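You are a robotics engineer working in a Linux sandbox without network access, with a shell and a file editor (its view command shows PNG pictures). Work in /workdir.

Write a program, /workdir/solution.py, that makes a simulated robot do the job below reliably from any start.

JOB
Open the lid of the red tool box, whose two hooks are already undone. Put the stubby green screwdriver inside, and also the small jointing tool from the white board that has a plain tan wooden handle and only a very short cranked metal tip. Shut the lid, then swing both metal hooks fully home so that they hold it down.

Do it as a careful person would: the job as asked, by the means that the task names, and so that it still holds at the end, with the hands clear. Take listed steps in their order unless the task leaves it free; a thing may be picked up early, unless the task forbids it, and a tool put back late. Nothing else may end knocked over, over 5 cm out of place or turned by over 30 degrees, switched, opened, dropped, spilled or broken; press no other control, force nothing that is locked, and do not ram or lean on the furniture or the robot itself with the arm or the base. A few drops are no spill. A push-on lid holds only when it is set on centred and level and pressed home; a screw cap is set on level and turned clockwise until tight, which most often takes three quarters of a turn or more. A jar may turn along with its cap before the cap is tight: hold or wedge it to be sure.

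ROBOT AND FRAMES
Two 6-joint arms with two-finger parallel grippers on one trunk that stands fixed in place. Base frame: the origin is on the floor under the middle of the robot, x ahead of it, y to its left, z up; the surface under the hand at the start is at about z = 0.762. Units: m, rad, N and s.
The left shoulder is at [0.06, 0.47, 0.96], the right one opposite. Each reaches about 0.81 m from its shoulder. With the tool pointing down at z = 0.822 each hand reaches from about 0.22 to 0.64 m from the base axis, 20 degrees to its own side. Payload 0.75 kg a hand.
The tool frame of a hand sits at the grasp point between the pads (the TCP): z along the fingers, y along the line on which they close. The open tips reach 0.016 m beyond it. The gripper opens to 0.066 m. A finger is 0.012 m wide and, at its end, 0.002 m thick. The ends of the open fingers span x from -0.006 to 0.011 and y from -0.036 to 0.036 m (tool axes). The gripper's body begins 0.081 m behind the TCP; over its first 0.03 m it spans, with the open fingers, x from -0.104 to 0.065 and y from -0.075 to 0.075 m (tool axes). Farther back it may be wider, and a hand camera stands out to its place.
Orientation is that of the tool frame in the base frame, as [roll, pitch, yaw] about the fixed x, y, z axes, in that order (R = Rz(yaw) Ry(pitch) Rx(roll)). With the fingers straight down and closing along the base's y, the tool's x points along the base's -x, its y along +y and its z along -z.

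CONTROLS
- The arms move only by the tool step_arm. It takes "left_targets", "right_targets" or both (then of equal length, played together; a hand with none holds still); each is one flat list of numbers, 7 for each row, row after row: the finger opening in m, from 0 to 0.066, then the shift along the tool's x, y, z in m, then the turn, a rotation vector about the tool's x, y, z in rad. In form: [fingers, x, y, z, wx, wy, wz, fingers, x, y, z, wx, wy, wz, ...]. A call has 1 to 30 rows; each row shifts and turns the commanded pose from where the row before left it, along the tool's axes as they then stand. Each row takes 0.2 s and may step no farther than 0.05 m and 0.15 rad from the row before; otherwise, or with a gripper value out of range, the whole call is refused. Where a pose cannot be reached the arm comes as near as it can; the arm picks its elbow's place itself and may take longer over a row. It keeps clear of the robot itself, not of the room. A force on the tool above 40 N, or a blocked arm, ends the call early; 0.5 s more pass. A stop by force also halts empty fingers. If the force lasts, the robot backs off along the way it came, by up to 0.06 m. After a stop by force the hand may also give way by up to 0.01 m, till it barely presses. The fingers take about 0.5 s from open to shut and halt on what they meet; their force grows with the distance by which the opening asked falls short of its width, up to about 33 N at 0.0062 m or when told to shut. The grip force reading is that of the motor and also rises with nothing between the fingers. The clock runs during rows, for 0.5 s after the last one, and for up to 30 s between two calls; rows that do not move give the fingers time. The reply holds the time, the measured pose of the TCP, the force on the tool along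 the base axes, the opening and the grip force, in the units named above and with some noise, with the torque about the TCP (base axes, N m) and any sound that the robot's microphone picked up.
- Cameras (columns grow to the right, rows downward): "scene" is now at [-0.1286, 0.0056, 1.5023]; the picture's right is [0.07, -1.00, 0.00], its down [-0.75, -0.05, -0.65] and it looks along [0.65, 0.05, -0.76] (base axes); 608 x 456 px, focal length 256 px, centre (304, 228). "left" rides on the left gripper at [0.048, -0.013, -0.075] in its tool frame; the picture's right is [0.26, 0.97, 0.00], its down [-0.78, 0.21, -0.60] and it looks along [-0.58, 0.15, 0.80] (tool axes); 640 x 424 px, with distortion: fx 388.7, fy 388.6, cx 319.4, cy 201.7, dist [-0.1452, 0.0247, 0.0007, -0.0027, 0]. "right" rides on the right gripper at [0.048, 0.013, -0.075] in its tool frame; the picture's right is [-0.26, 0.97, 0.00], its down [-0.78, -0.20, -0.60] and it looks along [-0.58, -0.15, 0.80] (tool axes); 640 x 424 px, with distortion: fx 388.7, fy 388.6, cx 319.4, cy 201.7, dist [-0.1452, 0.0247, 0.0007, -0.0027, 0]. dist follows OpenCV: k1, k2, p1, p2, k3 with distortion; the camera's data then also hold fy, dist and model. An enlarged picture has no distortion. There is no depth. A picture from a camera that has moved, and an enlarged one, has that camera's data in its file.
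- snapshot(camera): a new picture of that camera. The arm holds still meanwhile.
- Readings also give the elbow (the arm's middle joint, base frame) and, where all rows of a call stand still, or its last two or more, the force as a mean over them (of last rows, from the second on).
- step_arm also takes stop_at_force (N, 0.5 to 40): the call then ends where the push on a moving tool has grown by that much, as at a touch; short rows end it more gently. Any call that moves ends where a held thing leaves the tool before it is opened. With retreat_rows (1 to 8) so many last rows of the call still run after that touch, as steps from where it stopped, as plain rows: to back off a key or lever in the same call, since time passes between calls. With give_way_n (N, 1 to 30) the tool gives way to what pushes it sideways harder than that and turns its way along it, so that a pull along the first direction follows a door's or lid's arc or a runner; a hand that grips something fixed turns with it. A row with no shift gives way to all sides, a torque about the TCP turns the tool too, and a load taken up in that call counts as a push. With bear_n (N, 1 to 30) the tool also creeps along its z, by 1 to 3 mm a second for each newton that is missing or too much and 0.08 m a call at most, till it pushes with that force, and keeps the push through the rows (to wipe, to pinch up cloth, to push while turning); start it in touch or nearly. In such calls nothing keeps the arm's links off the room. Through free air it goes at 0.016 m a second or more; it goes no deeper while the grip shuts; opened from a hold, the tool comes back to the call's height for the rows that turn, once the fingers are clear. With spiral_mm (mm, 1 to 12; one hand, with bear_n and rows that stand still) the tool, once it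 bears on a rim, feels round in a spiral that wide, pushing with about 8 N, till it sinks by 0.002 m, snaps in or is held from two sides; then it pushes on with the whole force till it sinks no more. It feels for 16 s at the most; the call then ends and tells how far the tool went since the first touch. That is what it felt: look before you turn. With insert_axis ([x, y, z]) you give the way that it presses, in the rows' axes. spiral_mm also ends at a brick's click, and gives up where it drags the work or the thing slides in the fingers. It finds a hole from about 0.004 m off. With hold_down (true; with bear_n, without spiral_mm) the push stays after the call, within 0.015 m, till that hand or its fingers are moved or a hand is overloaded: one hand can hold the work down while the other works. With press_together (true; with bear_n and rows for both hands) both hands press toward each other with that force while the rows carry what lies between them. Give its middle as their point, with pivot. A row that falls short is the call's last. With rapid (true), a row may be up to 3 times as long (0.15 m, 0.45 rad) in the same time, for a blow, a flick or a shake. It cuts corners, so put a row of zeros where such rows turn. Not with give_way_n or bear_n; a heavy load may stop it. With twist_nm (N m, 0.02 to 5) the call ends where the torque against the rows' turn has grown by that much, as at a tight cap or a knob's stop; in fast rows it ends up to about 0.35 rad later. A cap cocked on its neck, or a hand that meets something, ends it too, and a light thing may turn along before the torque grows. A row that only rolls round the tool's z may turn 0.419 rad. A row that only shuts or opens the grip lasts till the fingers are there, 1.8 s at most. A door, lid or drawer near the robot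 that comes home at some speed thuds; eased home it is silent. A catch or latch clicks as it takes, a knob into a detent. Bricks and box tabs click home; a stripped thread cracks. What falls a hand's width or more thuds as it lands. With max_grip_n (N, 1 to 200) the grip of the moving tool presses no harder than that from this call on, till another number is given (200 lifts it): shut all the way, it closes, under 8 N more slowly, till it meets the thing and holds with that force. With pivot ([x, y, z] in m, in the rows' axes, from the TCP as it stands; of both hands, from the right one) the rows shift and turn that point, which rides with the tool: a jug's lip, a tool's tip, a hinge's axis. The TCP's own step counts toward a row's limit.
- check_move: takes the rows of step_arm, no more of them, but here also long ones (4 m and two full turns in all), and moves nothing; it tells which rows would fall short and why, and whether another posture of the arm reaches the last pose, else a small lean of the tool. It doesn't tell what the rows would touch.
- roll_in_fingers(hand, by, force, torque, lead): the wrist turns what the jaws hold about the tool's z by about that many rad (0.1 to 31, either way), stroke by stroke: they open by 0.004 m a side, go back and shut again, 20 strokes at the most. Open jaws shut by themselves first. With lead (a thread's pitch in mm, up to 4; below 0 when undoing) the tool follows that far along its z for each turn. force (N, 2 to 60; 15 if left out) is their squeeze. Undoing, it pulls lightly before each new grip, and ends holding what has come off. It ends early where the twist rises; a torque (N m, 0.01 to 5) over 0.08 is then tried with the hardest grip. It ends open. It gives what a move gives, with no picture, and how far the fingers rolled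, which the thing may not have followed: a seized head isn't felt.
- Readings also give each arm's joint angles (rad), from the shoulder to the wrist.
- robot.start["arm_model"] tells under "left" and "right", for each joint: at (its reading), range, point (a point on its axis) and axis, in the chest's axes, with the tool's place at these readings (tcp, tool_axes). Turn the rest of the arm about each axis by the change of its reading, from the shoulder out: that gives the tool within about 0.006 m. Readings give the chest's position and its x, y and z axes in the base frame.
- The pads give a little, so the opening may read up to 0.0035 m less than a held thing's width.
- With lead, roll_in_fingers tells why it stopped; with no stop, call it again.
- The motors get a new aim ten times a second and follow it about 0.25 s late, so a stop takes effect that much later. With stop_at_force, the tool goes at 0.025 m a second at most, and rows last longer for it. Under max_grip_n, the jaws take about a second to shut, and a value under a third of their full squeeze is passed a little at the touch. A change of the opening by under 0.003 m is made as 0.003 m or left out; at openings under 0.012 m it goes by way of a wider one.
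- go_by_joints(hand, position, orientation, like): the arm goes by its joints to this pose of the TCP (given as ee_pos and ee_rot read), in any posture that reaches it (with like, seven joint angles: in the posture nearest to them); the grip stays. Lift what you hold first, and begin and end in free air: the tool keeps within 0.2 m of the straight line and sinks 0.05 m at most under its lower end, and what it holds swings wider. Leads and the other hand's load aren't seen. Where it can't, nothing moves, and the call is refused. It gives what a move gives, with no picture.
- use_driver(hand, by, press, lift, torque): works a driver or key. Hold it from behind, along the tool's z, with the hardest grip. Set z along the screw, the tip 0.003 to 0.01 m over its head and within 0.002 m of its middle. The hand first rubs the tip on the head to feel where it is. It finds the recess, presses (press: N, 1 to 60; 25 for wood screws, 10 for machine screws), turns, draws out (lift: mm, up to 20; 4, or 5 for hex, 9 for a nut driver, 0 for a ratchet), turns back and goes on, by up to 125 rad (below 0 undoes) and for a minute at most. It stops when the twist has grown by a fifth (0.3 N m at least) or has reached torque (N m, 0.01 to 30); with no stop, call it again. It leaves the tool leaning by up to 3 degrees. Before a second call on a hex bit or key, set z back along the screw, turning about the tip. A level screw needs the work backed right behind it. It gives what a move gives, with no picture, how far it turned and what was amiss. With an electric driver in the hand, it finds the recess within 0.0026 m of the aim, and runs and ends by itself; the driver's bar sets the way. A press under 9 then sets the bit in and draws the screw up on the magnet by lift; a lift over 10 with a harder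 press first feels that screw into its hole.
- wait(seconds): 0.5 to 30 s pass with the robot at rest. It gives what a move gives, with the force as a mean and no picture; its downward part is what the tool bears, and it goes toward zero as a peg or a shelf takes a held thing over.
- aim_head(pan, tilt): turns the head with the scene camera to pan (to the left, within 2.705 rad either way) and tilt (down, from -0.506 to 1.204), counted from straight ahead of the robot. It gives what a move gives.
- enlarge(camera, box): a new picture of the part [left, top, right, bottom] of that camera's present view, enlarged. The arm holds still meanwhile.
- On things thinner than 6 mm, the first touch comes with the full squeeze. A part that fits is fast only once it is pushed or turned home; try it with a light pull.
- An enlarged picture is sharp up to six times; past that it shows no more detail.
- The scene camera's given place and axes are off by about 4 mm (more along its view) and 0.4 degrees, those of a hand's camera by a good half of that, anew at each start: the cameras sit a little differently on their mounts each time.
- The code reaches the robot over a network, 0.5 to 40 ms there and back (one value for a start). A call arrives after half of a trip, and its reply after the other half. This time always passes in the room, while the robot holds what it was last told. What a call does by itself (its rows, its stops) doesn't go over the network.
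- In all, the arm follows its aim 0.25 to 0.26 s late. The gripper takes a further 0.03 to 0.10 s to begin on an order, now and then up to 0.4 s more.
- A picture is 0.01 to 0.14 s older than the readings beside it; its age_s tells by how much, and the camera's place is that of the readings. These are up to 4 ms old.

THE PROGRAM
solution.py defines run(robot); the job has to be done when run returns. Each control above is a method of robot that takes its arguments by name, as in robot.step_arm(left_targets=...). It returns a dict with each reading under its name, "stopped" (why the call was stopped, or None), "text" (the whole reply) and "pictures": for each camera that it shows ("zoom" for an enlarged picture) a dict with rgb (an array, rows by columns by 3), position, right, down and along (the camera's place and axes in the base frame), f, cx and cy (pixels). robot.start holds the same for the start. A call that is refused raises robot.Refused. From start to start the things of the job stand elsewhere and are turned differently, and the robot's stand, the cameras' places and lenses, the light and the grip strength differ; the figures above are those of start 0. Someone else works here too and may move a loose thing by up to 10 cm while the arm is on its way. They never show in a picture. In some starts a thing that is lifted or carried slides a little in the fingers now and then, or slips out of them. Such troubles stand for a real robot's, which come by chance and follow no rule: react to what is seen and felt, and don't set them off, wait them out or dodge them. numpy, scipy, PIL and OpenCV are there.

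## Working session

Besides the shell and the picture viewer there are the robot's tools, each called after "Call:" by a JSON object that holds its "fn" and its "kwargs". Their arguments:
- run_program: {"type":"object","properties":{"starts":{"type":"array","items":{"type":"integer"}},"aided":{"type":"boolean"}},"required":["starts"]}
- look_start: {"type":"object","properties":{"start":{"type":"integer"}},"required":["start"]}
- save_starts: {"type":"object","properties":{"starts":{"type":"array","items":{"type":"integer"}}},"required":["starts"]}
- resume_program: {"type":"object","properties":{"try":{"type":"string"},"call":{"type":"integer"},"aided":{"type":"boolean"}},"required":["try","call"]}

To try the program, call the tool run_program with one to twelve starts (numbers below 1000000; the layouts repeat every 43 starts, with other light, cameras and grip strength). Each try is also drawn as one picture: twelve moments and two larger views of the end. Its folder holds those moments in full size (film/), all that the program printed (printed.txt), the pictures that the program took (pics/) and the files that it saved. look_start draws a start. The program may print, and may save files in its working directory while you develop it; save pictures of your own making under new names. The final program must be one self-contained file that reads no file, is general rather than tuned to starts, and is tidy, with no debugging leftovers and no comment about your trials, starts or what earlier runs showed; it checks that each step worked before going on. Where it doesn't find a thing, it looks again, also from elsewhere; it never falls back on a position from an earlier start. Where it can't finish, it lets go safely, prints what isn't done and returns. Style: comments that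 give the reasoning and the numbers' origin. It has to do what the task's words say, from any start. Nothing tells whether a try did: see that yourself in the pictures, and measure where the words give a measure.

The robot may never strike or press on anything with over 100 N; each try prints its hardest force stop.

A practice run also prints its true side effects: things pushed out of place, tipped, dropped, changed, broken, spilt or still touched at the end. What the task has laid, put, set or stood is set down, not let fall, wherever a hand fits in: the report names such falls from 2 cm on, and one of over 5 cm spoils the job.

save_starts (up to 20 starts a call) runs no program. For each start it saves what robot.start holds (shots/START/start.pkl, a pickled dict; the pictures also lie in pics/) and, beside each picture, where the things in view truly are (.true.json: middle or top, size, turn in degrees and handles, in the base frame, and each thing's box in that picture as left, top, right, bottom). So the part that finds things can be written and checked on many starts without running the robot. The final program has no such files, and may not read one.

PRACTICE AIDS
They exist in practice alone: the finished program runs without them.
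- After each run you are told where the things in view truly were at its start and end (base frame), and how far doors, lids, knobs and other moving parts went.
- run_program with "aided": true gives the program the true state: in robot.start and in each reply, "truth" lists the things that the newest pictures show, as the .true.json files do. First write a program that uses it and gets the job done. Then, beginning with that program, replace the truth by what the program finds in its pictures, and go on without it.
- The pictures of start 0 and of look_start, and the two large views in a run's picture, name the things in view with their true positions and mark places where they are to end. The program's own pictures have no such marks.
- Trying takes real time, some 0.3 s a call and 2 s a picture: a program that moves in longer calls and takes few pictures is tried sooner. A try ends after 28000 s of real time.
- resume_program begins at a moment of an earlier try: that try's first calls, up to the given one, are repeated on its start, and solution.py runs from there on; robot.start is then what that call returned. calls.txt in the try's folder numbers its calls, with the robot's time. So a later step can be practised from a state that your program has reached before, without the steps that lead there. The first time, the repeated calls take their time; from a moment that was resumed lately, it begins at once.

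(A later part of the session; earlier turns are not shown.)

```bash
cd /workdir && cat src/c_sight.py src/d_arm.py
```

```text
# ---------------------------------------------------------------- pictures
HEAD = 0                           # the scene camera, beside LEFT and RIGHT


class Picture:
    """A picture with its lens, its camera's given pose and the best estimate of the true one."""

    def __init__(self, data, camera, motors):
        self.rgb, self.camera, self.motors = data["rgb"], camera, motors
        self.given = shift(data["position"])
        axes = np.array([data["right"], data["down"], data["along"]]).T
        self.given[:3, :3] = Rotation.from_matrix(axes).as_matrix()
        self.pose = self.given
        self.focal = np.array([data["f"], data.get("fy", data["f"])])
        self.centre = np.array([data["cx"], data["cy"]]) - 0.5
        self.dist = np.array(data.get("dist", np.zeros(5)), float)
        # The square root evens out contrast between the lamps' glare and the shadows.
        self.tone = cv2.GaussianBlur(np.sqrt(self.rgb.astype(np.float32) + 4), (0, 0), 1.0)
        self.free = np.ones(self.rgb.shape[:2], np.float32)

    @property
    def eye(self):
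        return self.pose[:3, 3]

    def pixels(self, points, pose=None):
        pose = self.pose if pose is None else pose
        d = (points - pose[:3, 3]) @ pose[:3, :3]
        depth = np.maximum(d[..., 2], 1e-4)
        x, y = d[..., 0] / depth, d[..., 1] / depth
        k1, k2, p1, p2 = self.dist[:4]
        r = np.minimum(x * x + y * y, 2)           # the lens model holds only near the picture
        k = 1 + r * (k1 + r * k2)
        tangential = np.minimum(r, 1) < 1
        uv = np.stack([x * k + tangential * (2 * p1 * x * y + p2 * (r + 2 * x * x)),
                       y * k + tangential * (2 * p2 * x * y + p1 * (r + 2 * y * y))], -1)
        return np.clip(uv * self.focal + self.centre, -1e4, 1e4)

    def rays(self, uv):
        """Unit lines of sight through pixels (n, 2)."""
        flat = cv2.undistortPoints(((uv - self.centre) / self.focal)[:, None], np.eye(3), self.dist)
        return unit(np.c_[flat[:, 0], np.ones(len(uv))]) @ self.pose[:3, :3].T

    def mask(self, centres, radii):
        """Marks what these balls cover, with a margin that grows with their distance."""
        height, width = self.free.shape
        u, v = np.meshgrid(np.arange(1.5, width, 4), np.arange(1.5, height, 4))
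        far = np.linalg.norm(centres - self.eye, axis=1)
        radii = radii + 0.002 + 0.015 * far
        ahead = far > radii + 0.012                # the camera itself sits within some
        cosines = self.rays(np.c_[u.ravel(), v.ravel()]) @ unit(centres - self.eye)[ahead].T
        covered = (cosines > np.sqrt(1 - (radii / far)[ahead] ** 2)).any(1).reshape(u.shape)
        self.free = cv2.resize(np.float32(~covered), (width, height))

    def shows(self, points):
        return sample(self.free, self.pixels(points)) > 0.99

    def normals(self, points, ways):
        """Pixels of points on edges, and the directions across those edges in the picture."""
        uv = self.pixels(points)
        along = unit(self.pixels(points + 1e-4 * ways) - uv + 1e-12)
        return uv, along[..., ::-1] * [1, -1]

    def edge_maps(self, slack):
        """Edge strength, 0 to 1, across each of 12 directions, within slack pixels."""
        gx, gy = (cv2.Sobel(self.tone, -1, *d) / 4 for d in ((1, 0), (0, 1)))
        maps = []
        for a in degrees(0, 165, 15):
            c, s = np.float32([np.cos(a), np.sin(a)])
            across = np.linalg.norm(gx * c + gy * s, axis=2)
            across = np.maximum(across - np.linalg.norm(gy * c - gx * s, axis=2), 0)
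            strength = np.where(self.free > 0.99, across / (across + 1), 0.15)
            maps.append(cv2.dilate(strength, np.ones((2 * slack + 1,) * 2, np.uint8)))
        return np.array(maps)

    def edge_strength(self, maps, points, ways):
        uv, normal = self.normals(points, ways)
        bins = np.rint(np.arctan2(normal[..., 1], normal[..., 0]) * 12 / np.pi).astype(int) % 12
        u, v = np.moveaxis(np.rint(uv).astype(int), -1, 0)
        inside = (u >= 0) & (v >= 0) & (u < maps.shape[2]) & (v < maps.shape[1])
        return np.where(inside, maps[bins, v * inside, u * inside], 0.15)

    def redness(self):
        """Red over green: the box's paint keeps this under the blue lamp as under the orange."""
        red, green = self.tone[..., 0] ** 2, self.tone[..., 1] ** 2
        return (red - green) / (red + green + 20)


def sample(image, uv, outside=0):
    """The image's values at pixels (..., 2)."""
    flat = np.float32(uv).reshape(-1, 2)
    padded = np.resize(flat, (len(flat) // 1000 + 1, 1000, 2))
    values = cv2.remap(image, padded, None, cv2.INTER_LINEAR, borderValue=(outside,) * 4)
    return values.reshape(-1, *image.shape[2:])[:len(flat)].reshape(uv.shape[:-1] + image.shape[2:])


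def hidden(eye, points, solids):
    """Whether a solid stands between the eye and each point."""
    result = np.zeros(len(points), bool)
    for into, half, _ in solids:
        start = into[:3, :3] @ eye + into[:3, 3]
        way = place(into, points) - start + 1e-12
        near, far = np.sort([(-half - start) / way, (half - start) / way], 0)
        result |= (near.max(1) < np.minimum(far.min(1), 0.99)) & (far.min(1) > 0)
    return result


def cuboid_edges(T, low, high, eye, step, radius=0.0):
    """Points on the edges of a cuboid that face the eye, and those edges' directions."""
    eye = place(inv(T), [eye])[0]
    low, high = np.minimum(low, high), np.maximum(low, high)
    points, ways = [], []
    for a, sb, sc in itertools.product(range(3), (-1, 1), (-1, 1)):
        way, faces = np.eye(3)[a], np.eye(3)[[(a + 1) % 3, (a + 2) % 3]] * [[sb], [sc]]
        out = faces.sum(0)
        corner = np.where(out > 0, high, low) * np.abs(out)
        facing = faces @ (eye - corner) > 0
        if facing.any():
            # A rounded edge shows its middle between two faces, else where sight grazes it.
            bulge = unit(out if facing.all() else np.cross(way, eye - corner))
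            bulge *= np.sign(bulge @ out)
            t = np.arange(low[a] + 2 * radius + step / 2, high[a] - 2 * radius, step)
            points.append(corner + radius * (bulge - out) + np.outer(t, way))
            ways.append(np.tile(way, (len(t), 1)))
    return place(T, np.concatenate(points)), np.concatenate(ways) @ T[:3, :3].T


def box_parts(box, angle):
    """The box as one cuboid, or as two with its lid open."""
    w, l = HALF_W, HALF_L
    if angle == 0:
        return [(box, (-w, -l, 0), (w, l, LID_TOP))]
    return [(box, (-w, -l, 0), (w, l, RIM)),
            (box @ lid_pose(angle), (-w, -l, RIM), (w, l, LID_TOP))]


def box_edges(box, angle, eye, step, others=()):
    parts = box_parts(box, angle)
    edges = []
    for part in parts:
        points, ways = cuboid_edges(*part, eye, step, 0.004)
        seen = ~hidden(eye, points, [block(*p) for p in parts if p is not part] + list(others))
        edges.append(np.c_[points, ways][seen])
    return np.hsplit(np.concatenate(edges), 2)


def search_box(picture, angle):
    """The best match for the box anywhere within reach, as (score, x, y, yaw).

    Its edges should be edges in the picture, with red inside them and none around them.
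    """
    red = np.clip(picture.redness(), 0, 0.35) * picture.free + 0.1 * (1 - picture.free)

    def scores(maps, x, y, yaw, near):
        box = on_bench(*near, yaw)
        points, ways = box_edges(box, angle, picture.eye, 0.025)
        lattice = np.array(grid((0.12, 0.88), np.linspace(0.04, 0.96, 7), (0.12, 0.88))).T
        inside = np.concatenate([place(T, low + lattice * np.subtract(high, low))
                                 for T, low, high in box_parts(box, angle)])
        moves = np.c_[x - near[0], y - near[1], 0 * x][:, None]
        return (picture.edge_strength(maps, points + moves, ways).mean(1)
                + 1.5 * sample(red, picture.pixels(inside + moves)).mean(1))

    scale = picture.focal[0] / 256
    coarse, fine = picture.edge_maps(round(2 * scale)), picture.edge_maps(round(0.7 * scale))
    x, y = grid(np.arange(0.26, 0.66, 0.014), np.arange(-0.45, 0.45, 0.014))
    found = []
    for yaw in degrees(-90, 266 if angle else 86, 4):
        score = scores(coarse, x, y, yaw, (0.4, 0))
        found.append((score.max(), x[score.argmax()], y[score.argmax()], yaw))
    refined = []
    for (_, x0, y0, yaw0), by in itertools.product(sorted(found)[-6:], degrees(-3, 3, 1.5)):
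        x, y = grid(x0 + np.linspace(-0.02, 0.02, 11), y0 + np.linspace(-0.02, 0.02, 11))
        score = scores(fine, x, y, yaw0 + by, (x0, y0))
        refined.append((score.max(), x[score.argmax()], y[score.argmax()], yaw0 + by))
    return max(refined)


def hook_scores(picture, box, end):
    """How well the picture's edges fit a hook at each whole degree from -10 to 90."""
    maps = picture.edge_maps(1)
    scores = []
    for angle in degrees(-10, 90, 1):
        T = box @ hook_pose(end, angle)
        edges = [cuboid_edges(T, low, high, picture.eye, 0.002)
                 for low, high in HOOK_PARTS * [1, end, 1]]
        points, ways = (np.concatenate(e) for e in zip(*edges))
        scores.append(picture.edge_strength(maps, points, ways).mean())
    return np.array(scores)


# ---------------------------------------------------------------- what is truly where
class Estimate:
    """A Kalman filter for the box's pose and for the errors of the cameras and the arms.

    The hands lie some degrees from where their motors say.  An offset on each joint accounts
    for that, and every picture of the box, whose shape is known, tells something about them.
    """
    BOX = slice(0, 3)
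    MOUNT = {HEAD: slice(3, 9), LEFT: slice(9, 15), RIGHT: slice(15, 21)}
    JOINTS = {LEFT: slice(21, 27), RIGHT: slice(27, 33)}

    def __init__(self):
        self.x = np.zeros(33)
        head = [0.004, 0.004, 0.006] + [0.007] * 3
        hand = [0.002] * 3 + [0.004] * 3
        offsets = [0.014, 0.008, 0.012, 0.035, 0.028, 0.028]       # the wrist's are the larger
        self.P = np.diag(np.r_[1, 1, 1, head, hand, hand, offsets, offsets] ** 2)
        self.random = np.random.default_rng(0)

    @property
    def box(self):
        return on_bench(*self.x[self.BOX])

    def offsets(self, side):
        return self.x[self.JOINTS[side]]

    def set_box(self, box, spread):
        self.x[self.BOX] = *box[:2, 3], yaw_of(box)
        self.P[self.BOX] = self.P[:, self.BOX] = 0
        self.loosen_box(spread)

    def loosen_box(self, spread):
        """The box may have slid by about so much, at its middle and at its ends."""
        self.P[self.BOX, self.BOX] += np.diag([spread, spread, spread / HALF_L]) ** 2

    def camera(self, picture, x=None):
        x, side = self.x if x is None else x, picture.camera
        pose = picture.given @ nudge(x[self.MOUNT[side]])
        if side == HEAD:
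            return pose
        true = tool_pose(side, picture.motors + x[self.JOINTS[side]])
        return true @ inv(tool_pose(side, picture.motors)) @ pose

    def learn(self, picture, angle, others):
        """Fits the box's edges in a picture and takes that in.  Tells whether they fitted."""
        if picture.camera != HEAD:         # the offsets drift a little with posture and load
            joints_ = self.JOINTS[picture.camera]
            self.P[joints_, joints_] += 0.002 ** 2 * np.eye(6)

        def seen_from(x):
            return inv(on_bench(*x[self.BOX])) @ self.camera(picture, x)

        back = inv(seen_from(self.x))
        H = np.array([twist(seen_from(self.x + d) @ back) for d in 1e-6 * np.eye(33)]).T / 1e-6
        S = H @ self.P @ H.T + np.diag([0.0005] * 3 + [0.001] * 3) ** 2
        fit = self.fit(picture, angle, others, S)
        if fit:
            gain = self.P @ H.T @ inv(S)
            self.x += gain @ fit[0]
            self.P -= gain @ (S - fit[1]) @ gain.T
        picture.pose = self.camera(picture)
        return bool(fit)

    def fit(self, picture, angle, others, S):
        """The camera's shift and turn in the box's frame, and their covariance, from prior S."""
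        box, given, root = self.box, self.camera(picture), np.linalg.cholesky(S)

        def posed(z):                      # z counts in standard deviations
            return box @ nudge(root @ z) @ inv(box) @ given

        z = np.zeros(6)
        for reach in (None, 10, 4, 3):
            picture.pose = posed(z)
            step = 4 * max(np.linalg.norm(picture.eye - box[:3, 3]) - 0.1, 0.15) / picture.focal[0]
            points, ways = box_edges(box, angle, picture.eye, step, others)
            shown = picture.shows(points)
            if shown.sum() < 30:
                return None
            points, ways = points[shown], ways[shown]
            uv, normal = picture.normals(points, ways)
            J = np.array([((picture.pixels(points, posed(z + d)) - uv) * normal).sum(1)
                          for d in 1e-3 * np.eye(6)]).T / 1e-3
            span = reach or int(np.clip(3 * np.linalg.norm(J, axis=1).max(), 8, 80))
            strength = edge_profiles(picture, uv, normal, span)
            if reach is None:
                z = self.search(strength, J, span)
                continue
            # The strongest edge near each point, to a fraction of a pixel.
            at = np.argmax(strength - 0.1 * np.linspace(-1, 1, 2 * span + 1) ** 2, 1)
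            rows, inner = np.arange(len(at)), np.clip(at, 1, 2 * span - 1)
            a, b, c = (strength[rows, inner + k] for k in (-1, 0, 1))
            good = (at == inner) & (b > 0.35)
            off = inner - span + np.clip(0.5 * (a - c) / (a - 2 * b + c - 1e-9), -1, 1)
            change = np.zeros(6)
            for scale in np.geomspace(span / 2, 1, 8):
                agree = good / (1 + ((off - J @ change) / scale) ** 2) ** 2
                # Neighbouring points err alike, so each counts as if it were 3 px uncertain.
                A = J.T @ (agree[:, None] * J) / 9 + np.eye(6)
                change = np.linalg.solve(A, J.T @ (agree * off) / 9 - z)
            z = z + change
        self.support = (agree > 0.3).mean(), len(agree), np.linalg.norm(z)
        if (agree > 0.3).mean() < 0.4 or np.linalg.norm(z) > 7:
            return None
        return root @ z, root @ inv(A) @ root.T

    def search(self, strength, J, span):
        """Random search, narrowing in rounds, for the pose that puts most points on edges."""
        poses = self.random.normal(size=(8000, 6)) * 1.2
        for width, spread in ((9, 0.3), (7, 0.2), (5, 0.1), (3, 0.05), (3, 0.03), (1, 0)):
            table = np.pad(maximum_filter1d(strength, width, axis=1), ((0, 0), (1, 1)),
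                           constant_values=0.25)
            at = np.clip(np.rint(poses @ J.T).astype(int) + span + 1, 0, 2 * span + 2)
            score = table[np.arange(len(J)), at].sum(1) - (poses ** 2).sum(1)
            best = poses[np.argsort(-score)[:40]]
            poses = np.r_[best, np.repeat(best, 60, 0) + self.random.normal(size=(2400, 6)) * spread]
        return best[0]


def edge_profiles(picture, uv, normal, span):
    """Edge strength, 0 to 1, at each pixel within span across the given edge points."""
    line = uv[:, None] + normal[:, None] * np.arange(-span - 1, span + 2)[:, None]
    along = normal[:, None, ::-1] * [2, -2]
    tone = sum(sample(picture.tone, line + k * along) for k in (-1, 0, 1)) / 3
    contrast = np.linalg.norm(tone[:, 2:] - tone[:, :-2], axis=2)
    free = sample(picture.free, line) > 0.99
    return np.where(free[:, 2:] & free[:, :-2], contrast / (contrast + 1), 0.25)


# ---------------------------------------------------------------- moving the arms
FAST, SLOW = 0.028, 0.008          # metres a row: through free air, and near or at things


class Halted(Trouble):
    """The robot ended a move early."""


class Arm:
    """One arm, moved in true joint angles.

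    A soft joint with friction comes to rest short of its command, and lower.  So the command
    leads the wanted angle by that much, on whichever side the joint last moved to.
    """

    def __init__(self, side, estimate, start):
        self.side, self.name, self.estimate = side, NAME[side], estimate
        self.opening, self.load = OPEN, None
        self.pulling = np.zeros(6)         # -1 to 1: where in its play each joint's command lies
        self.read(start)
        self.planned = self.motors         # what the present command should give in free air
        self.mount = inv(self.pose) @ Picture(start["pictures"][self.name], side, None).given

    def read(self, reply):
        T = shift(reply[self.name + "_ee_pos"])
        T[:3, :3] = Rotation.from_euler("xyz", reply[self.name + "_ee_rot"]).as_matrix()
        self.motors = joints(self.side, T)[0]
        self.width = reply[self.name + "_grip_width"]

    @property
    def q(self):
        return self.motors + self.estimate.offsets(self.side)

    @property
    def pose(self):
        return tool_pose(self.side, self.q)

    def command(self):
        """The commanded pose.  Play and sag were measured on free moves in many postures."""
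        heading = turn(2, -self.side * self.planned[0]) @ shift(-shoulder(self.side))
        lever = np.dot([1 / 2, 1 / 3, 1 / 6], [(heading @ T)[0, 3]      # of the arm's weight
                                                for T in links(self.side, self.planned)])
        play = np.array([0.0033, 0.010 + 0.026 * abs(lever), 0.0075, 0.0032, 0.0044, 0.0033])
        sag = np.array([0, 0.068 * lever, 0.0055, 0, 0, 0])
        return tool_pose(self.side, self.planned + play * self.pulling - sag)

    def rows(self, way):
        """Rows for step_arm that lead through these motor angles."""
        rows = []
        for motors in way:
            before = self.command()
            turned = np.clip((motors - self.planned) / 0.001, -0.7, 0.7)
            self.pulling, self.planned = np.clip(self.pulling + turned, -1, 1), motors
            rows += [self.opening, *twist(inv(before) @ self.command())]
        return [float(value) for value in rows]

    def along(self, poses):
        """True joint angles along straight lines from where the hand is meant to be."""
        first = tool_pose(self.side, self.planned + self.estimate.offsets(self.side))
        poses = [first, *np.reshape(poses, (-1, 4, 4))]
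        line = [between(a, b, t) for a, b in zip(poses, poses[1:]) for t in np.linspace(0, 1, 6)]
        return joints(self.side, np.array(line))[0]


class Arms(dict):
    """Both arms by side, and the moves that they make alone or together."""

    def __init__(self, robot, estimate):
        super().__init__({side: Arm(side, estimate, robot.start) for side in NAME})
        self.robot = robot

    def call(self, rows, **options):
        try:
            reply = self.robot.step_arm(**{NAME[side] + "_targets": rows[side] for side in rows},
                                        **options)
        except self.robot.Refused as refusal:
            raise Trouble(f"a move was refused: {refusal}") from refusal
        for arm in self.values():
            arm.read(reply)
        if reply["stopped"]:
            for side in rows:
                self[side].planned, self[side].pulling = self[side].motors, np.zeros(6)
            raise Halted(str(reply["stopped"]))

    def play(self, ways, pace, pressing=False):
        """Moves arms along their true joint angles, in step, at about this pace.

        Afterward a hand's lag is taken to last, so that the next move makes up for it, unless
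        the hand is pressing on something.
        """
        ways = {side: np.r_[[self[side].planned], way - self[side].estimate.offsets(side)]
                for side, way in ways.items()}
        effort = 0
        for side, way in ways.items():
            poses = tool_pose(side, way)
            steps = np.array([apart(a, b) for a, b in zip(poses, poses[1:])])
            effort = np.maximum(effort, np.c_[steps, np.abs(np.diff(way, axis=0))].dot(
                np.diag([1] + [0.25] * 7)).max(1))
        done = np.r_[0, np.cumsum(effort + 1e-9)]
        marks = np.linspace(0, done[-1], max(4, 2 + int(done[-1] / pace)))[1:]
        for part in np.array_split(marks, 1 + len(marks) // 30):
            self.call({side: self[side].rows(interp1d(done, way, axis=0)(part))
                       for side, way in ways.items()})
        for side in () if pressing else ways:
            self[side].planned = self[side].motors

    def move(self, side, poses, pace=SLOW, pressing=False):
        self.play({side: self[side].along(poses)}, pace, pressing)

    def settle(self, side, pose, within=0.002):
        """Goes to a pose nearby, and corrects what is left.  Returns the distance left."""
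        for _ in range(3):
            self.move(side, pose)
            left = apart(self[side].pose, pose)[0]
            if left < within or left > 0.012:      # that far off, something is in the way
                break
        return left

    def grip(self, side, opening, force=200):
        self[side].opening = opening
        self.call({side: [opening, 0, 0, 0, 0, 0, 0]}, max_grip_n=force)
        return self[side].width
```

```bash
cd /workdir && cat src/f_job.py
```

```text
# ---------------------------------------------------------------- the job
class Job:
    def __init__(self, robot):
        self.robot = robot
        self.estimate = Estimate()
        self.arms = Arms(robot, self.estimate)
        self.overview = Picture(robot.start["pictures"]["scene"], HEAD, None)
        self.home = None                   # where the box belongs
        self.lid = 0
        self.hooks = {}                    # angles by end, where they are known
        self.tin = None
        self.places = {}                   # of the tools, as last seen or laid
        self.stowed = []

    @property
    def box(self):
        return self.estimate.box

    # ------------------------------------------------------------ what is in the way
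    def room(self, weight=1):
        """The solids beside the box.  The weight is for when a hand is to come close to them."""
        tin = [] if self.tin is None else tin_solids(self.tin, weight)
        return BODY + tin + [slab(TABLE, weight)]

    def lying(self, but=None):
        """The tools that lie about, as solids."""
        solids = []
        for tool in (SCREWDRIVER, JOINTER):
            if tool is not but and tool.name in self.places:
                balls = tool_balls(tool, np.eye(4))
                solids.append(block(self.places[tool.name], (balls[:, :3] - balls[:, 3:]).min(0),
                                    (balls[:, :3] + balls[:, 3:]).max(0)))
        return solids

    def obstacles(self, side):
        """All that a travelling arm keeps off.  The clutter on the board is under 70 mm high."""
        box = [] if self.home is None else box_solids(self.box, self.lid)
        return (self.room() + [slab(TABLE + 0.07)] + box + self.lying()
                + arm_solids(-side, self.arms[-side].q))

    # ------------------------------------------------------------ getting about
    def travel(self, side, pose):
        arm = self.arms[side]
        way = plan_travel(side, arm.q, joints(side, pose)[0], arm.opening, self.obstacles(side),
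                          arm.load)
        if way is None:
            raise Trouble(f"the {arm.name} arm finds no free way")
        self.arms.play({side: way}, FAST)

    def park(self, *sides):
        """Takes hands up and aside, out of the scene camera's sight of the bench."""
        for side in sides or NAME:
            rest = shift([0.28, -0.55 * side, 1.16]) @ DOWN
            if apart(self.arms[side].pose, rest)[0] > 0.05:
                self.travel(side, rest)

    def approach(self, side, path, opening):
        """Goes to the first pose of a path at the box and looks.  Returns the path, corrected."""
        before = self.box
        if self.arms[side].opening != opening:
            self.arms.grip(side, opening)
        self.travel(side, path[0])
        self.check_box(self.look(side))
        if apart(before, self.box)[0] > 0.015:
            raise Trouble("the box has been moved")
        return self.box @ inv(before) @ path

    # ------------------------------------------------------------ looking
    def develop(self, data, camera):
        picture = Picture(data, camera, self.arms[camera].motors if camera else None)
        picture.pose = self.estimate.camera(picture)
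        balls = [arm_balls(side, arm.q, arm.width, arm.load) for side, arm in self.arms.items()]
        picture.mask(*(np.concatenate(part) for part in zip(*balls)))
        return picture

    def look(self, side):
        return self.develop(self.robot.snapshot(camera=NAME[side])["pictures"][NAME[side]], side)

    def zoom(self, point, radius):
        """The scene camera's enlarged picture of what lies within this radius of a point."""
        size = np.array(self.overview.rgb.shape[1::-1])
        half = radius * self.overview.focal[0] / np.linalg.norm(point - self.overview.eye)
        half = np.minimum(half * size / size[1], size / 2)
        middle = np.clip(self.overview.pixels(np.asarray(point)), half, size - half)
        frame = [int(round(value)) for value in np.r_[middle - half, middle + half]]
        return self.develop(self.robot.enlarge(camera="scene", box=frame)["pictures"]["zoom"], HEAD)

    def view(self, side, target, distance, wish=-Z, near=None):
        """Takes a hand's camera to see a point, and looks."""
        arm = self.arms[side]
        plan = plan_view(target, distance, wish, side, arm.mount, arm.q if near is None else near,
                         self.obstacles(side))
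        if not plan:
            raise Trouble(f"the {arm.name} camera can't be brought to look")
        if arm.opening != OPEN:
            self.arms.grip(side, OPEN)
        self.travel(side, plan.path[0])
        return self.look(side)

    def learn(self, picture):
        return self.estimate.learn(picture, self.lid, BODY[:1] + self.room()[2:-1])

    def check_box(self, picture):
        """Refines the box's pose from a hand's picture, or else from the scene camera's."""
        if not self.learn(picture) and not self.learn(self.zoom(self.box[:3, 3] + 0.1 * Z, 0.27)):
            raise Trouble("the box is not where it was")

    def survey(self):
        """Finds out where the box stands and whether it is open."""
        self.park()
        if self.home is not None:
            picture = self.zoom(self.box[:3, 3] + 0.1 * Z, 0.29)
            self.estimate.loosen_box(0.004)
            if self.learn(picture):
                return
        picture = self.zoom([0.42, 0, TABLE + 0.1], 0.4)
        found = [(*search_box(picture, angle), angle)
                 for angle in ((0,) if self.home is None else (0, LID_OPEN))]
        _, x, y, yaw, self.lid = max(found)
        if self.home is not None and not self.lid and np.cos(yaw - yaw_of(self.box)) < 0:
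            yaw += np.pi
        self.estimate.set_box(on_bench(x, y, yaw), 0.01)
        if not self.learn(picture):
            raise Trouble("the tool box is not to be seen")
        if self.home is None:
            self.home = self.box
            self.find_front()

    def find_front(self):
        """Turns the box's frame so that its x points to the side with the hooks."""
        near = self.box if self.box[0, 0] < 0 else self.box @ turn(2, np.pi)
        picture = self.zoom(place(near, [[HALF_W, 0, 0.1]])[0], 0.17)
        self.learn(picture)
        near = self.box if self.box[0, 0] < 0 else self.box @ turn(2, np.pi)
        scores = [hook_scores(picture, near, end) for end in (-1, 1)]
        print("front", [(s.max().round(2), np.median(s).round(2), s.argmax() - 10) for s in scores])
        facing = np.mean([s.max() - np.median(s) for s in scores]) > 0.12
        self.estimate.x[2] = yaw_of(near) + (0 if facing else np.pi)
        self.home = self.box

    def calibrate(self):
        """Shows the box to each hand's camera from two postures, to learn that arm's offsets."""
        for side in NAME:
            middle = self.box[:3, 3] + 0.1 * Z
            inward = unit((middle - shoulder(side)) * [1, 1, 0])
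            for wish in (0.7 * inward - Z, 0.5 * np.cross(inward, Z) * side - 0.2 * inward - Z):
                self.check_box(self.view(side, middle - 0.04 * inward, 0.33, wish))
            self.park(side)

    # ------------------------------------------------------------ the lid
    def take_handle(self, side, path):
        path = self.approach(side, path, BAR_OPENING)
        self.arms.move(side, between(path[0], path[1], 0.6))
        self.arms.settle(side, path[1])
        if not 0.005 < self.arms.grip(side, 0, 20) < 0.017:
            self.let_go(side, path[0], BAR_OPENING)
            raise Trouble("the fingers missed the lid's handle")
        return path

    def let_go(self, side, pose, opening):
        self.arms.grip(side, opening)
        self.arms.move(side, pose, 2 * SLOW)

    def lid_plans(self):
        _, handle, fork = plan_lid(self.box, self.room() + self.lying())
        if not handle:
            raise Trouble("the lid's handle is out of reach")
        return handle, fork

    def open_lid(self):
        handle, fork = self.lid_plans()
        planned_at = self.box
        path = self.take_handle(handle.side, handle.path)
        self.arms.move(handle.side, path[2:-1])
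        self.estimate.loosen_box(0.002)
        if fork:
            self.lid = RELAY
            self.arms.settle(handle.side, path[-2], 0.003)
            swing = self.approach(fork.side, self.box @ inv(planned_at) @ fork.path, OPEN)
            self.arms.move(fork.side, between(swing[0], swing[1], 0.4))
            self.arms.move(fork.side, swing[1:3])
        self.let_go(handle.side, path[-1], BAR_OPENING)
        if fork:
            self.park(handle.side)
            self.arms.move(fork.side, swing[3:-1])
            self.arms.move(fork.side, swing[-1], 2 * SLOW)
        self.lid = LID_OPEN

    def shut_lid(self):
        handle, fork = self.lid_plans()
        planned_at = self.box
        if fork:
            swing = self.approach(fork.side, fork.path[::-1], OPEN)
            self.arms.move(fork.side, between(swing[0], swing[1], 0.4))
            self.arms.move(fork.side, swing[1:-2])
            self.arms.settle(fork.side, swing[-3], 0.003)
            self.lid = RELAY
            self.estimate.loosen_box(0.002)
        path = self.take_handle(handle.side, self.box @ inv(planned_at) @ handle.path[::-1])
        if fork:
            self.arms.move(fork.side, swing[-2:])
            self.park(fork.side)
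        self.arms.move(handle.side, path[2:-1])
        self.let_go(handle.side, path[-1], BAR_OPENING)
        self.lid = 0

    # ------------------------------------------------------------ the tools
    def stow(self, tool):
        pose = self.find(tool)
        room = self.room(3) + self.lying(but=tool)
        _, pick = plan_stow(tool, pose, self.box, room)
        if not pick:
            raise Trouble(f"no hand can both take the {tool.name} and lay it in the box")
        side, arm, opening = pick.side, self.arms[pick.side], tool_opening(tool)
        near = joints(side, pick.path[0])[0]
        seen = self.spot(tool, self.view(side, pose[:3, 3], 0.22, near=near), pose)
        self.travel(side, seen @ inv(pose) @ pick.path[0])
        seen = self.spot(tool, self.look(side), seen)
        path = seen @ inv(pose) @ pick.path
        self.arms.grip(side, opening)
        self.arms.settle(side, path[1], 0.004)
        self.arms.settle(side, path[2])
        width = self.arms.grip(side, 0)
        print("grip", tool.name, width)
        if abs(width - 2 * tool.radius) > 0.008:
            self.let_go(side, path[1], opening)
            raise Trouble(f"the fingers missed the {tool.name}")
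        grasp = grasp_of(seen, arm.pose)
        put = plan_put(tool, grasp, self.box, room, side)
        if not put:
            self.let_go(side, path[1], opening)
            raise Trouble(f"the {tool.name} can't be laid in the box as it is held")
        del self.places[tool.name]
        arm.load = tool_balls(tool, inv(grasp))
        self.arms.move(side, path[3], 2 * SLOW)
        way = self.approach(side, put.path[::-1], 0)
        self.arms.move(side, way[1:-1], 2 * SLOW)
        self.arms.settle(side, way[-1], 0.003)
        self.places[tool.name] = arm.pose @ inv(grasp)
        arm.load = None
        self.stowed.append(tool)
        self.let_go(side, way[-2::-1], opening)

    # ------------------------------------------------------------ the hooks
    def hook_angle(self, end):
        """Measures a hook's angle, with the scene camera if that faces it, else with a hand's."""
        target = place(self.box, [[HALF_W + 0.01, end * (HOOK_Y + 0.015), HOOK_Z + 0.03]])[0]
        if self.box[0, 0] < 0:
            self.park()
            picture = self.zoom(target, 0.12)
        else:
            side = LEFT if end * self.box[1, 1] > 0 else RIGHT
            self.park(-side)
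            picture = self.view(side, target, 0.2, -self.box[:3, 0] - Z)
        self.learn(picture)
        scores = hook_scores(picture, self.box, end)
        print("hook", end, scores.max().round(2), np.median(scores).round(2), scores.argmax() - 10)
        return np.radians(scores.argmax() - 10)

    def shut_hook(self, end):
        plan = plan_hook(self.box, self.room(), end, self.hooks[end], NAME)
        if not plan:
            raise Trouble("a hook is out of reach")
        side = plan.side
        self.park(-side)
        path = self.approach(side, plan.path, HOOK_OPENING)
        self.arms.move(side, between(path[0], path[1], 0.4))
        self.arms.settle(side, path[1], 0.003)
        self.arms.move(side, path[2:-1])
        inward = -end * self.box[:3, 1]
        self.arms.move(side, [path[-1], shift(0.008 * inward) @ path[-1]], pressing=True)
        print("hook pressed", (self.arms[side].pose[:3, 3] - path[-1, :3, 3]) @ self.box[:3, :3] * 1000)
        back = shift(-0.012 * inward) @ path[-1]
        self.arms.move(side, [back, back @ slide(2, -0.06)], 2 * SLOW)
        del self.hooks[end]
        self.estimate.loosen_box(0.003)

    # ------------------------------------------------------------ sliding the box
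    def slide_box(self, goal):
        _, plans = plan_slide(self.box, goal, self.room() + self.lying())
        if not all(plans.values()):
            raise Trouble("the box's ends are out of reach")
        paths = {}
        for end, plan in plans.items():
            self.arms.grip(plan.side, 0, 10)
            self.travel(plan.side, plan.path[0])
            paths[plan.side] = plan.path, end
        boxes = np.array([between(self.box, goal, t) for t in np.linspace(0, 1, 4)])

        def together(steps, depth, pace=SLOW, pressing=True):
            self.arms.play({side: self.arms[side].along(
                [shift(-end * depth * boxes[np.clip(k - 1, 0, 3), :3, 1]) @ path[k] for k in steps])
                for side, (path, end) in paths.items()}, pace, pressing)
            print("slide", [((self.arms[side].pose[:3, 3] - path[steps[-1], :3, 3]) @ boxes[np.clip(steps[-1] - 1, 0, 3), :3, :3] * 1000).round(1) for side, (path, end) in paths.items()])

        together([1], 0, pressing=False)
        together([1], 0.03)
        together([2, 3, 4], 0.03, SLOW / 2)
        together([4], 0)
        together([5], 0, pressing=False)
        self.estimate.set_box(goal, 0.015)


def run(robot):
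    job = Job(robot)
    job.survey()
    job.find_tin()
    job.calibrate()
    if job.box[0, 0] > 0:
        job.slide_box(on_bench(0.35, job.box[1, 3], 0))
        job.survey()
    job.open_lid()
    job.survey()
    for tool in (SCREWDRIVER, JOINTER):
        job.stow(tool)
        job.survey()
    job.shut_lid()
    job.survey()
    for end in (-1, 1):
        job.hooks[end] = job.hook_angle(end)
        job.shut_hook(end)
        job.hook_angle(end)
    job.park()
```

```bash
cd /workdir && cat dev/z_log.py dev/z_aid.py dev/lib.py; cat dev/feas2.py
```

```text
# ======== development only: logging ========
import pickle, time, traceback
LOG = []; TRUTH = {}; CALLS = [0]
np.set_printoptions(precision=3, suppress=True, linewidth=160)
def _note(*a):
    with open('notes.txt', 'a') as f: f.write('[%d] ' % CALLS[0] + ' '.join(str(x) for x in a) + '\n')
_print = print
def print(*a): _note(*a); (_print(*a) if str(a[0])[:1].isupper() else None)
class Spy:
    def __init__(s, r): s.r = r; s.start = r.start; s.Refused = r.Refused; s.eat(r.start)
    def eat(s, rep):
        for t in rep.get('truth') or []: TRUTH[t['name']] = t
    def __getattr__(s, n):
        def f(**k):
            CALLS[0] += 1; rep = getattr(s.r, n)(**k); s.eat(rep)
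            if rep.get('stopped'): _note('STOPPED', rep['stopped'])
            for l in rep['text'].split('\n'):
                if any(w in l for w in ('sound', 'heard', 'hear', 'short')): _note('TEXT', l[:200])
            if n == 'step_arm':
                F = max(np.linalg.norm(rep[h + '_force']) for h in ('left', 'right'))
                if F > 30: _note('force', round(F))
            return rep
        return f
def _wrap(cls, name, fmt=None):
    old = getattr(cls, name)
    def f(self, *a, **k):
        t = time.process_time()
        if not fmt: _note('>', name, *[getattr(x, 'name', x) for x in a if not isinstance(x, np.ndarray)])
        r = old(self, *a, **k)
        if fmt: fmt(self, r, *a, **k)
        return r
    setattr(cls, name, f)
def _dev(self, p, data, camera):
    LOG.append(dict(call=CALLS[0], data={k: v for k, v in data.items() if k != 'rgb'}, jpg=cv2.imencode('.png', data['rgb'])[1], camera=camera, motors=p.motors, pose=p.pose, x=self.estimate.x.copy(), P=self.estimate.P.copy(), free=np.packbits(p.free > 0.99), lid=self.lid, truth=dict(TRUTH), places=dict(self.places), tin=self.tin))
    p.entry = LOG[-1]
def _learn(self, ok, p):
    e = ''
    if 'tool box' in TRUTH: e = ((self.box[:2, 3] - TRUTH['tool box']['centre'][:2]) * 1000).round(1), 'lid', TRUTH['tool box lid']['now']
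    p.entry['pose'] = p.pose; p.entry['box'] = self.box
    _note('  learn', p.camera, ok, np.round(getattr(self.estimate, 'support', 0), 2), 'box', self.estimate.x[:2].round(4), np.degrees(self.estimate.x[2]).round(1), e); self.estimate.support = 0
_wrap(Job, 'develop', _dev); _wrap(Job, 'learn', _learn)
_wrap(Arms, 'settle', lambda s, r, side, *a, **k: _note('  settle', side, round(r * 1000, 1)))
for n in ('survey', 'open_lid', 'shut_lid', 'stow', 'shut_hook', 'slide_box', 'calibrate', 'take_handle'): _wrap(Job, n)
_run = run
def run(robot):
    try: _run(Spy(robot))
    except Exception: _print(traceback.format_exc()[-700:]); _note(traceback.format_exc())
    finally: pickle.dump(LOG, open('log.pkl', 'wb')); _note('cpu', round(time.process_time()))

def _true(tool):
    if tool is SCREWDRIVER:
        t = TRUTH['stubby screwdriver']; return shift(t['centre']) @ turn(2, np.radians(t['yaw'])) @ shift([-0.0215, 0, 0.0005])
    t = TRUTH['short jointer']; return shift(t['centre']) @ turn(2, np.radians(t['yaw'])) @ shift([-0.0155, 0.0275, -0.001])
def _find(self, tool):
    if tool is JOINTER:
        self.zoom(np.array([0.7, -0.3, 0.8]), 0.25)
        self.view(RIGHT, np.array([0.68, self.tin[1] - 0.6, 0.79]), 0.36)
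    else: self.zoom(np.r_[self.tin, 0.93], 0.1)
    self.places[tool.name] = _true(tool); return self.places[tool.name]
def _spot(self, tool, picture, pose):
    self.learn(picture); return _true(tool)
def _tin(self):
    self.tin = np.array(TRUTH['emulsion tin']['centre'][:2]); self.places['screwdriver'] = _true(SCREWDRIVER)
Job.find, Job.spot, Job.find_tin = _find, _spot, _tin
import sys,time,pickle,glob,json,os
exec(''.join(open(f).read() for f in sorted(glob.glob('/workdir/src/[a-y]_*.py'))))
from util import true_box,start_truth,montage,label,loadpic
np.set_printoptions(precision=3,suppress=True,linewidth=160)
def boxT(s):
    c,B=true_box(s);T=shift(c);T[:3,:3]=B;return T
def things(s):
    T=start_truth(s);a=T['stubby screwdriver']['centre']
    return shift(a)@turn(2,-np.pi/2)@shift([-0.0215,0,0.0005]),shift([a[0]+0.294,a[1]-0.643,0.791])@turn(2,np.radians(67))@shift([-0.0155,0.0275,0]),a[:2]
def motors_of(r,side):
    T=shift(r[NAME[side]+'_ee_pos']);T[:3,:3]=Rotation.from_euler('xyz',r[NAME[side]+'_ee_rot']).as_matrix();return joints(side,T)[0]
def mkpic(data,cam,r):
    p=Picture(data,cam,motors_of(r,cam) if cam else None)
    b=[arm_balls(s,motors_of(r,s),r[NAME[s]+'_grip_width']) for s in(LEFT,RIGHT)];p.mask(*(np.concatenate(x) for x in zip(*b)));return p
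def dots(im,p,P,col=(0,255,0),r=1):
    for u,v in p.pixels(P):cv2.circle(im,(int(u*16),int(v*16)),r*12,col,-1,cv2.LINE_AA,4)
def show(p):
    im=p.rgb.copy();im[cv2.morphologyEx(np.uint8(p.free>0.99),cv2.MORPH_GRADIENT,np.ones((2,2)))>0]=(0,255,255);return im
exec(open('feas.py').read().split("if __name__")[0])
B=[0,4,6,10,20,21,25,34,39,23]
for s in B[int(sys.argv[1])::2]:
    box0=boxT(s);sd,jt,tin=things(s);room=[slab(TABLE)]+BODY+tin_solids(tin);yaw=np.arctan2(box0[1,0],box0[0,0]);print('start',s,box0[:2,3],np.degrees(yaw).round())
    for x,a in((0.38,0),(0.34,0),(0.35,-np.sign(yaw)*0.17)):
      row=[]
      for dy in(0.04,0,-0.04,-0.08):
        box=shift([x,box0[1,3]+dy,TABLE])@turn(2,a)
        P=place(box,[[a,b,0.1] for a in np.linspace(-HALF_W,HALF_W,5) for b in np.linspace(-HALF_L,HALF_L,11)])
        if P[:,0].min()<0.187 or np.linalg.norm(P[:,:2]-tin,axis=1).min()<TIN_R+0.012:row.append(' '*19);continue
        m=[plan_lid(box,room)[0]]+[merit(plan_hook(box,room,end,np.radians(50),(LEFT,RIGHT))) for end in(1,-1)]
        m+=[plan_stow(tool,pose,box,BODY+tin_solids(tin,3)+[slab(BOARD_TOP-0.02,3)],0.008)[0] for tool,pose in((SCREWDRIVER,sd),(JOINTER,jt))]
        row.append(' '.join('%3.0f'%(x*1000) if x>0 else '  -' for x in m))
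      print('%5.2f %3.0f'%(x,np.degrees(a)),' |'.join(row),flush=True)
```

```bash
cd /workdir && cat runs/011_start8/notes.txt | cut -c1-170; cat dev/util.py; cat dev/feas.py; ls runs/011_start8 runs/011_start8/pics | head -80
```

```text
[0] > survey
[3]   learn 0 True [  0.79 267.     1.67] box [ 0.379 -0.083] -1.6 (array([ 1.6, -0.2]), 'lid', -0.0)
[4]   learn 0 True [  0.84 462.     0.5 ] box [ 0.38  -0.083] -1.7 (array([ 2.6, -0.2]), 'lid', -0.0)
[4] front [(np.float32(0.55), np.float32(0.36), np.int64(52)), (np.float32(0.48), np.float32(0.28), np.int64(55))]
[4] > calibrate
[6]   learn -1 True [  0.88 327.     0.81] box [ 0.38  -0.084] 178.3 (array([ 3.1, -0.6]), 'lid', -0.0)
[8]   learn -1 True [  0.89 213.     1.05] box [ 0.38  -0.084] 178.2 (array([ 3., -1.]), 'lid', -0.0)
[11]   learn 1 True [  0.81 341.     1.27] box [ 0.379 -0.085] 178.2 (array([ 1.6, -1.6]), 'lid', -0.0)
[13]   learn 1 True [  0.75 216.     1.53] box [ 0.379 -0.084] 178.3 (array([ 2.4, -0.8]), 'lid', -0.0)
[14] > open_lid
[14] > take_handle -1
[17]   learn -1 True [  0.86 169.     1.62] box [ 0.38  -0.084] 178.2 (array([ 2.5, -0.7]), 'lid', -0.0)
[19]   settle -1 0.4
[21] force 35
[22] force 35
[23] force 36
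[24]   settle -1 2.6
[26]   learn 1 True [  0.7  262.     1.37] box [ 0.381 -0.083] 178.9 (array([ 0.8, -3.9]), 'lid', 27.0)
[30] force 31
[34] > survey
[36]   learn 0 True [  0.63 630.     1.29] box [ 0.385 -0.082] 178.6 (array([ 4.9, -2.7]), 'lid', 105.0)
[36] > stow screwdriver
[40]   learn -1 True [ 0.92 60.    0.7 ] box [ 0.385 -0.082] 178.6 (array([ 5. , -2.8]), 'lid', 105.0)
[42]   learn -1 True [  0.74 273.     2.12] box [ 0.385 -0.082] 178.7 (array([ 4.7, -2.6]), 'lid', 105.0)
[44]   settle -1 1.8
[45]   settle -1 0.5
[46] grip screwdriver 0.0339
[49]   learn -1 True [  0.61 240.     0.82] box [ 0.385 -0.081] 178.6 (array([ 4.6, -2.2]), 'lid', 105.0)
[51]   settle -1 1.3
[53] > survey
[55]   learn 0 True [  0.63 637.     0.4 ] box [ 0.385 -0.081] 178.7 (array([ 4.7, -2.3]), 'lid', 105.0)
[55] > stow jointer
[60]   learn 1 False 0 box [ 0.385 -0.081] 178.7 (array([ 4.7, -2.3]), 'lid', 105.0)
[62]   learn 1 False 0 box [ 0.385 -0.081] 178.7 (array([ 4.7, -2.3]), 'lid', 105.0)
[65]   settle 1 2.0
[68]   settle 1 2.2
[69] grip jointer 0.0239
[73]   learn 1 False 0 box [ 0.385 -0.081] 178.7 (array([ 4.7, -2.3]), 'lid', 105.0)
[74]   learn 0 True [  0.59 425.     0.34] box [ 0.385 -0.081] 178.7 (array([ 4.7, -2.2]), 'lid', 105.0)
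[76]   settle 1 2.0
[78] > survey
[80]   learn 0 True [  0.63 637.     0.31] box [ 0.385 -0.081] 178.7 (array([ 4.6, -2.4]), 'lid', 105.0)
[80] > shut_lid
[83]   learn 1 True [  0.79 209.     1.1 ] box [ 0.384 -0.082] 178.6 (array([ 4.1, -2.5]), 'lid', 105.0)
[87]   settle 1 1.4
[87] > take_handle -1
[90]   learn -1 True [  0.85 126.     1.7 ] box [ 0.383 -0.081] 178.9 (array([ 2.8, -2.1]), 'lid', 25.7)
[92]   settle -1 1.6
[96] TEXT heard: thud
[98] > survey
[100]   learn 0 True [  0.81 359.     0.47] box [ 0.383 -0.08 ] 178.6 (array([ 2.1, -0.6]), 'lid', -0.0)
[101]   learn 0 True [  0.91 313.     0.34] box [ 0.383 -0.08 ] 178.6 (array([ 2.1, -0.6]), 'lid', -0.0)
[101] hook -1 0.52 0.33 56
[101] > shut_hook -1
[104]   learn -1 True [  0.7  230.     2.68] box [ 0.384 -0.08 ] 178.5 (array([ 2.8, -1.4]), 'lid', -0.0)
[106]   settle -1 1.4
[108] hook pressed [-2.383  4.906  1.123]
[111]   learn 0 True [  0.91 309.     1.77] box [ 0.385 -0.085] 179.2 (array([ 2.2, -0.9]), 'lid', -0.0)
[111] hook -1 0.59 0.28 0
[112]   learn 0 True [  0.61 307.     0.5 ] box [ 0.385 -0.085] 179.2 (array([ 2.2, -1. ]), 'lid', -0.0)
[112] hook 1 0.49 0.26 55
[112] > shut_hook 1
[115]   learn 1 True [  0.62 254.     2.27] box [ 0.384 -0.085] 179.0 (array([ 1.3, -1. ]), 'lid', -0.0)
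[117]   settle 1 0.7
[119] hook pressed [-0.783 -5.753 -0.866]
[122]   learn 0 True [  0.64 304.     1.29] box [ 0.385 -0.082] 178.4 (array([ 1.6, -1.9]), 'lid', -0.0)
[122] hook 1 0.43 0.22 2
[122] cpu 10
import json,pickle,cv2,numpy as np
from base import *
def loadpic(path):
    p=json.load(open(path.replace('.png','.json')))
    for k in('position','right','down','along','dist'):
        if k in p:p[k]=np.array(p[k],float)
    p['rgb']=cv2.imread(path)[...,::-1].copy();return p
def start_truth(s):
    th={}
    for c in ['scene','left','right']:
        for t in json.load(open(f'/workdir/shots/{s%43}/pics/000_{c}.true.json'))['things']: th[t['name']]=t
    return th
def true_box(s):
    T=start_truth(s);c=np.array(T['tool box']['centre']);yaw=np.radians(T['tool box']['yaw'])
    l=T['tool box lid'];f1=np.array([np.sin(yaw),-np.cos(yaw),0]);f2=c-l['pivot'];f2[2]=0;f2=unit(f2);a=np.array(l['axis']);f3=unit(np.cross(UP,a))
    f=unit(f1+f3+0.7*f2);assert f1@f2>0.99 and f1@f3>0.99,(f1,f2,f3)
    return np.array([c[0],c[1],0.762]),np.column_stack([f,np.cross(UP,f),UP])
def project(p,X,C=None,R=None):
    C=p['position'] if C is None else C
    R=np.column_stack([p['right'],p['down'],p['along']]) if R is None else R
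    d=(np.asarray(X)-C)@R;x=d[...,0]/d[...,2];y=d[...,1]/d[...,2]
    if 'dist' in p:
        k1,k2,p1,p2,_=p['dist'];r=x*x+y*y;k=1+k1*r+k2*r*r
        x,y=x*k+2*p1*x*y+p2*(r+2*x*x),y*k+p1*(r+2*y*y)+2*p2*x*y
    return np.stack([p['cx']+p['f']*x,p['cy']+p.get('fy',p['f'])*y],-1)
def rectify(p,o,a,b,la,lb,res,C=None,R=None):
    A,B=np.meshgrid(np.arange(la[0],la[1],res),np.arange(lb[0],lb[1],res))
    uv=project(p,o+A[...,None]*a+B[...,None]*b,C,R).astype(np.float32)-0.5
    return cv2.remap(p['rgb'],uv[...,0],uv[...,1],cv2.INTER_CUBIC)
def box_edges(h=0.162):
    E=[]
    for z in(0,h):
        for s in(-1,1):
            E.append(([s*.095,-.2,z],[s*.095,.2,z]));E.append(([-.095,s*.2,z],[.095,s*.2,z]))
    for a in(-1,1):
        for b in(-1,1):E.append(([a*.095,b*.2,0],[a*.095,b*.2,h]))
    E+=[([0,-.055,.194],[0,.055,.194]),([0,-.055,h],[0,-.055,.194]),([0,.055,h],[0,.055,.194])]
    return np.array(E)
def draw(im,p,segs,col=(0,255,0),C=None,R=None):
    C_=p['position'] if C is None else C;R_=np.column_stack([p['right'],p['down'],p['along']]) if R is None else R
    for a,b in segs:
        X=np.linspace(a,b,60);d=(X-C_)@R_;ok=(d[:,2]>0.02)&(np.hypot(d[:,0],d[:,1])<1.4*d[:,2])
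        uv=project(p,X,C,R)[ok]
        if len(uv)>1:cv2.polylines(im,[((uv-0.5)*16).astype(np.int32)],False,col,1,cv2.LINE_AA,4)
def montage(ims,cols,out='/workdir/view/a.png',sc=1):
    H=max(i.shape[0] for i in ims);W=max(i.shape[1] for i in ims);rows=(len(ims)+cols-1)//cols
    M=np.zeros((rows*H,cols*W,3),np.uint8)
    for k,i in enumerate(ims): M[k//cols*H:k//cols*H+i.shape[0],k%cols*W:k%cols*W+i.shape[1]]=i
    if sc!=1:M=cv2.resize(M,None,fx=sc,fy=sc,interpolation=cv2.INTER_AREA)
    cv2.imwrite(out,M[...,::-1])
def label(im,t):
    cv2.putText(im,str(t),(5,18),0,0.55,(0,0,0),3);cv2.putText(im,str(t),(5,18),0,0.55,(255,255,0),1);return im
import sys,time
exec(''.join(open(f'/workdir/src/{f}.py').read() for f in('a_geom','b_plans')))
from util import true_box,start_truth
def boxT(s):
    c,B=true_box(s);T=shift(c);T[:3,:3]=B;return T
def things(s):
    T=start_truth(s);a=T['stubby screwdriver']['centre']
    return shift(a)@turn(2,-np.pi/2)@shift([-0.0215,0,0.0005]),shift([a[0]+0.294,a[1]-0.643,0.791])@turn(2,np.radians(67))@shift([-0.0155,0.0275,0]),a[:2]
def d(p): return '%s%5.1f'%(NAME[p.side][0],p.merit*1000) if p else '  --  '
if __name__=='__main__':
  for s in range(int(sys.argv[1]),43,2):
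    box=boxT(s);sd,jt,tin=things(s);room=[slab(TABLE)]+BODY+tin_solids(tin);A=box[0,0]<0
    t=time.time();m,h,f=plan_lid(box,room);t1=time.time();o=[]
    for end in(1,-1):
        p=plan_hook(box,room,end,np.radians(50),(LEFT,RIGHT));o.append(d(p))
    t2=time.time()
    for tool,pose in((SCREWDRIVER,sd),(JOINTER,jt)):
        m,p=plan_stow(tool,pose,box,BODY+tin_solids(tin,3)+[slab(BOARD_TOP-0.02,3)]);o.append(d(p)+' %5.1f'%(m*1000 if m>-1 else -99))
        if p:
            z=(inv(pose)@p.path[2])[:3,2];o[-1]+=' p%3.0f r%3.0f'%(np.degrees(np.arcsin(z[0])),np.degrees(np.arctan2(z[1],-z[2])))
    print('%2d'%s,'A' if A else 'B',d(h),d(f),'|',' | '.join(o),'%.1f %.1f'%(t1-t,time.time()-t2),flush=True)
runs/011_start8:
calls.txt
film
film.png
log.pkl
notes.txt
pics
printed.txt
solution.py

runs/011_start8/pics:
000_left.json
000_left.png
000_right.json
000_right.png
000_scene.json
000_scene.png
004_zoom.json
004_zoom.png
005_zoom.json
005_zoom.png
008_left.json
008_left.png
010_left.json
010_left.png
014_right.json
014_right.png
017_right.json
017_right.png
023_left.json
023_left.png
034_right.json
034_right.png
049_zoom.json
049_zoom.png
050_zoom.json
050_zoom.png
054_left.json
054_left.png
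056_left.json
056_left.png
065_left.json
065_left.png
072_zoom.json
072_zoom.png
073_zoom.json
073_zoom.png
076_right.json
076_right.png
078_right.json
078_right.png
081_right.json
081_right.png
094_right.json
094_right.png
095_zoom.json
095_zoom.png
102_zoom.json
102_zoom.png
105_right.json
105_right.png
114_left.json
114_left.png
126_zoom.json
126_zoom.png
127_zoom.json
127_zoom.png
130_left.json
130_left.png
138_zoom.json
138_zoom.png
139_zoom.json
139_zoom.png
143_right.json
143_right.png
151_zoom.json
151_zoom.png
```

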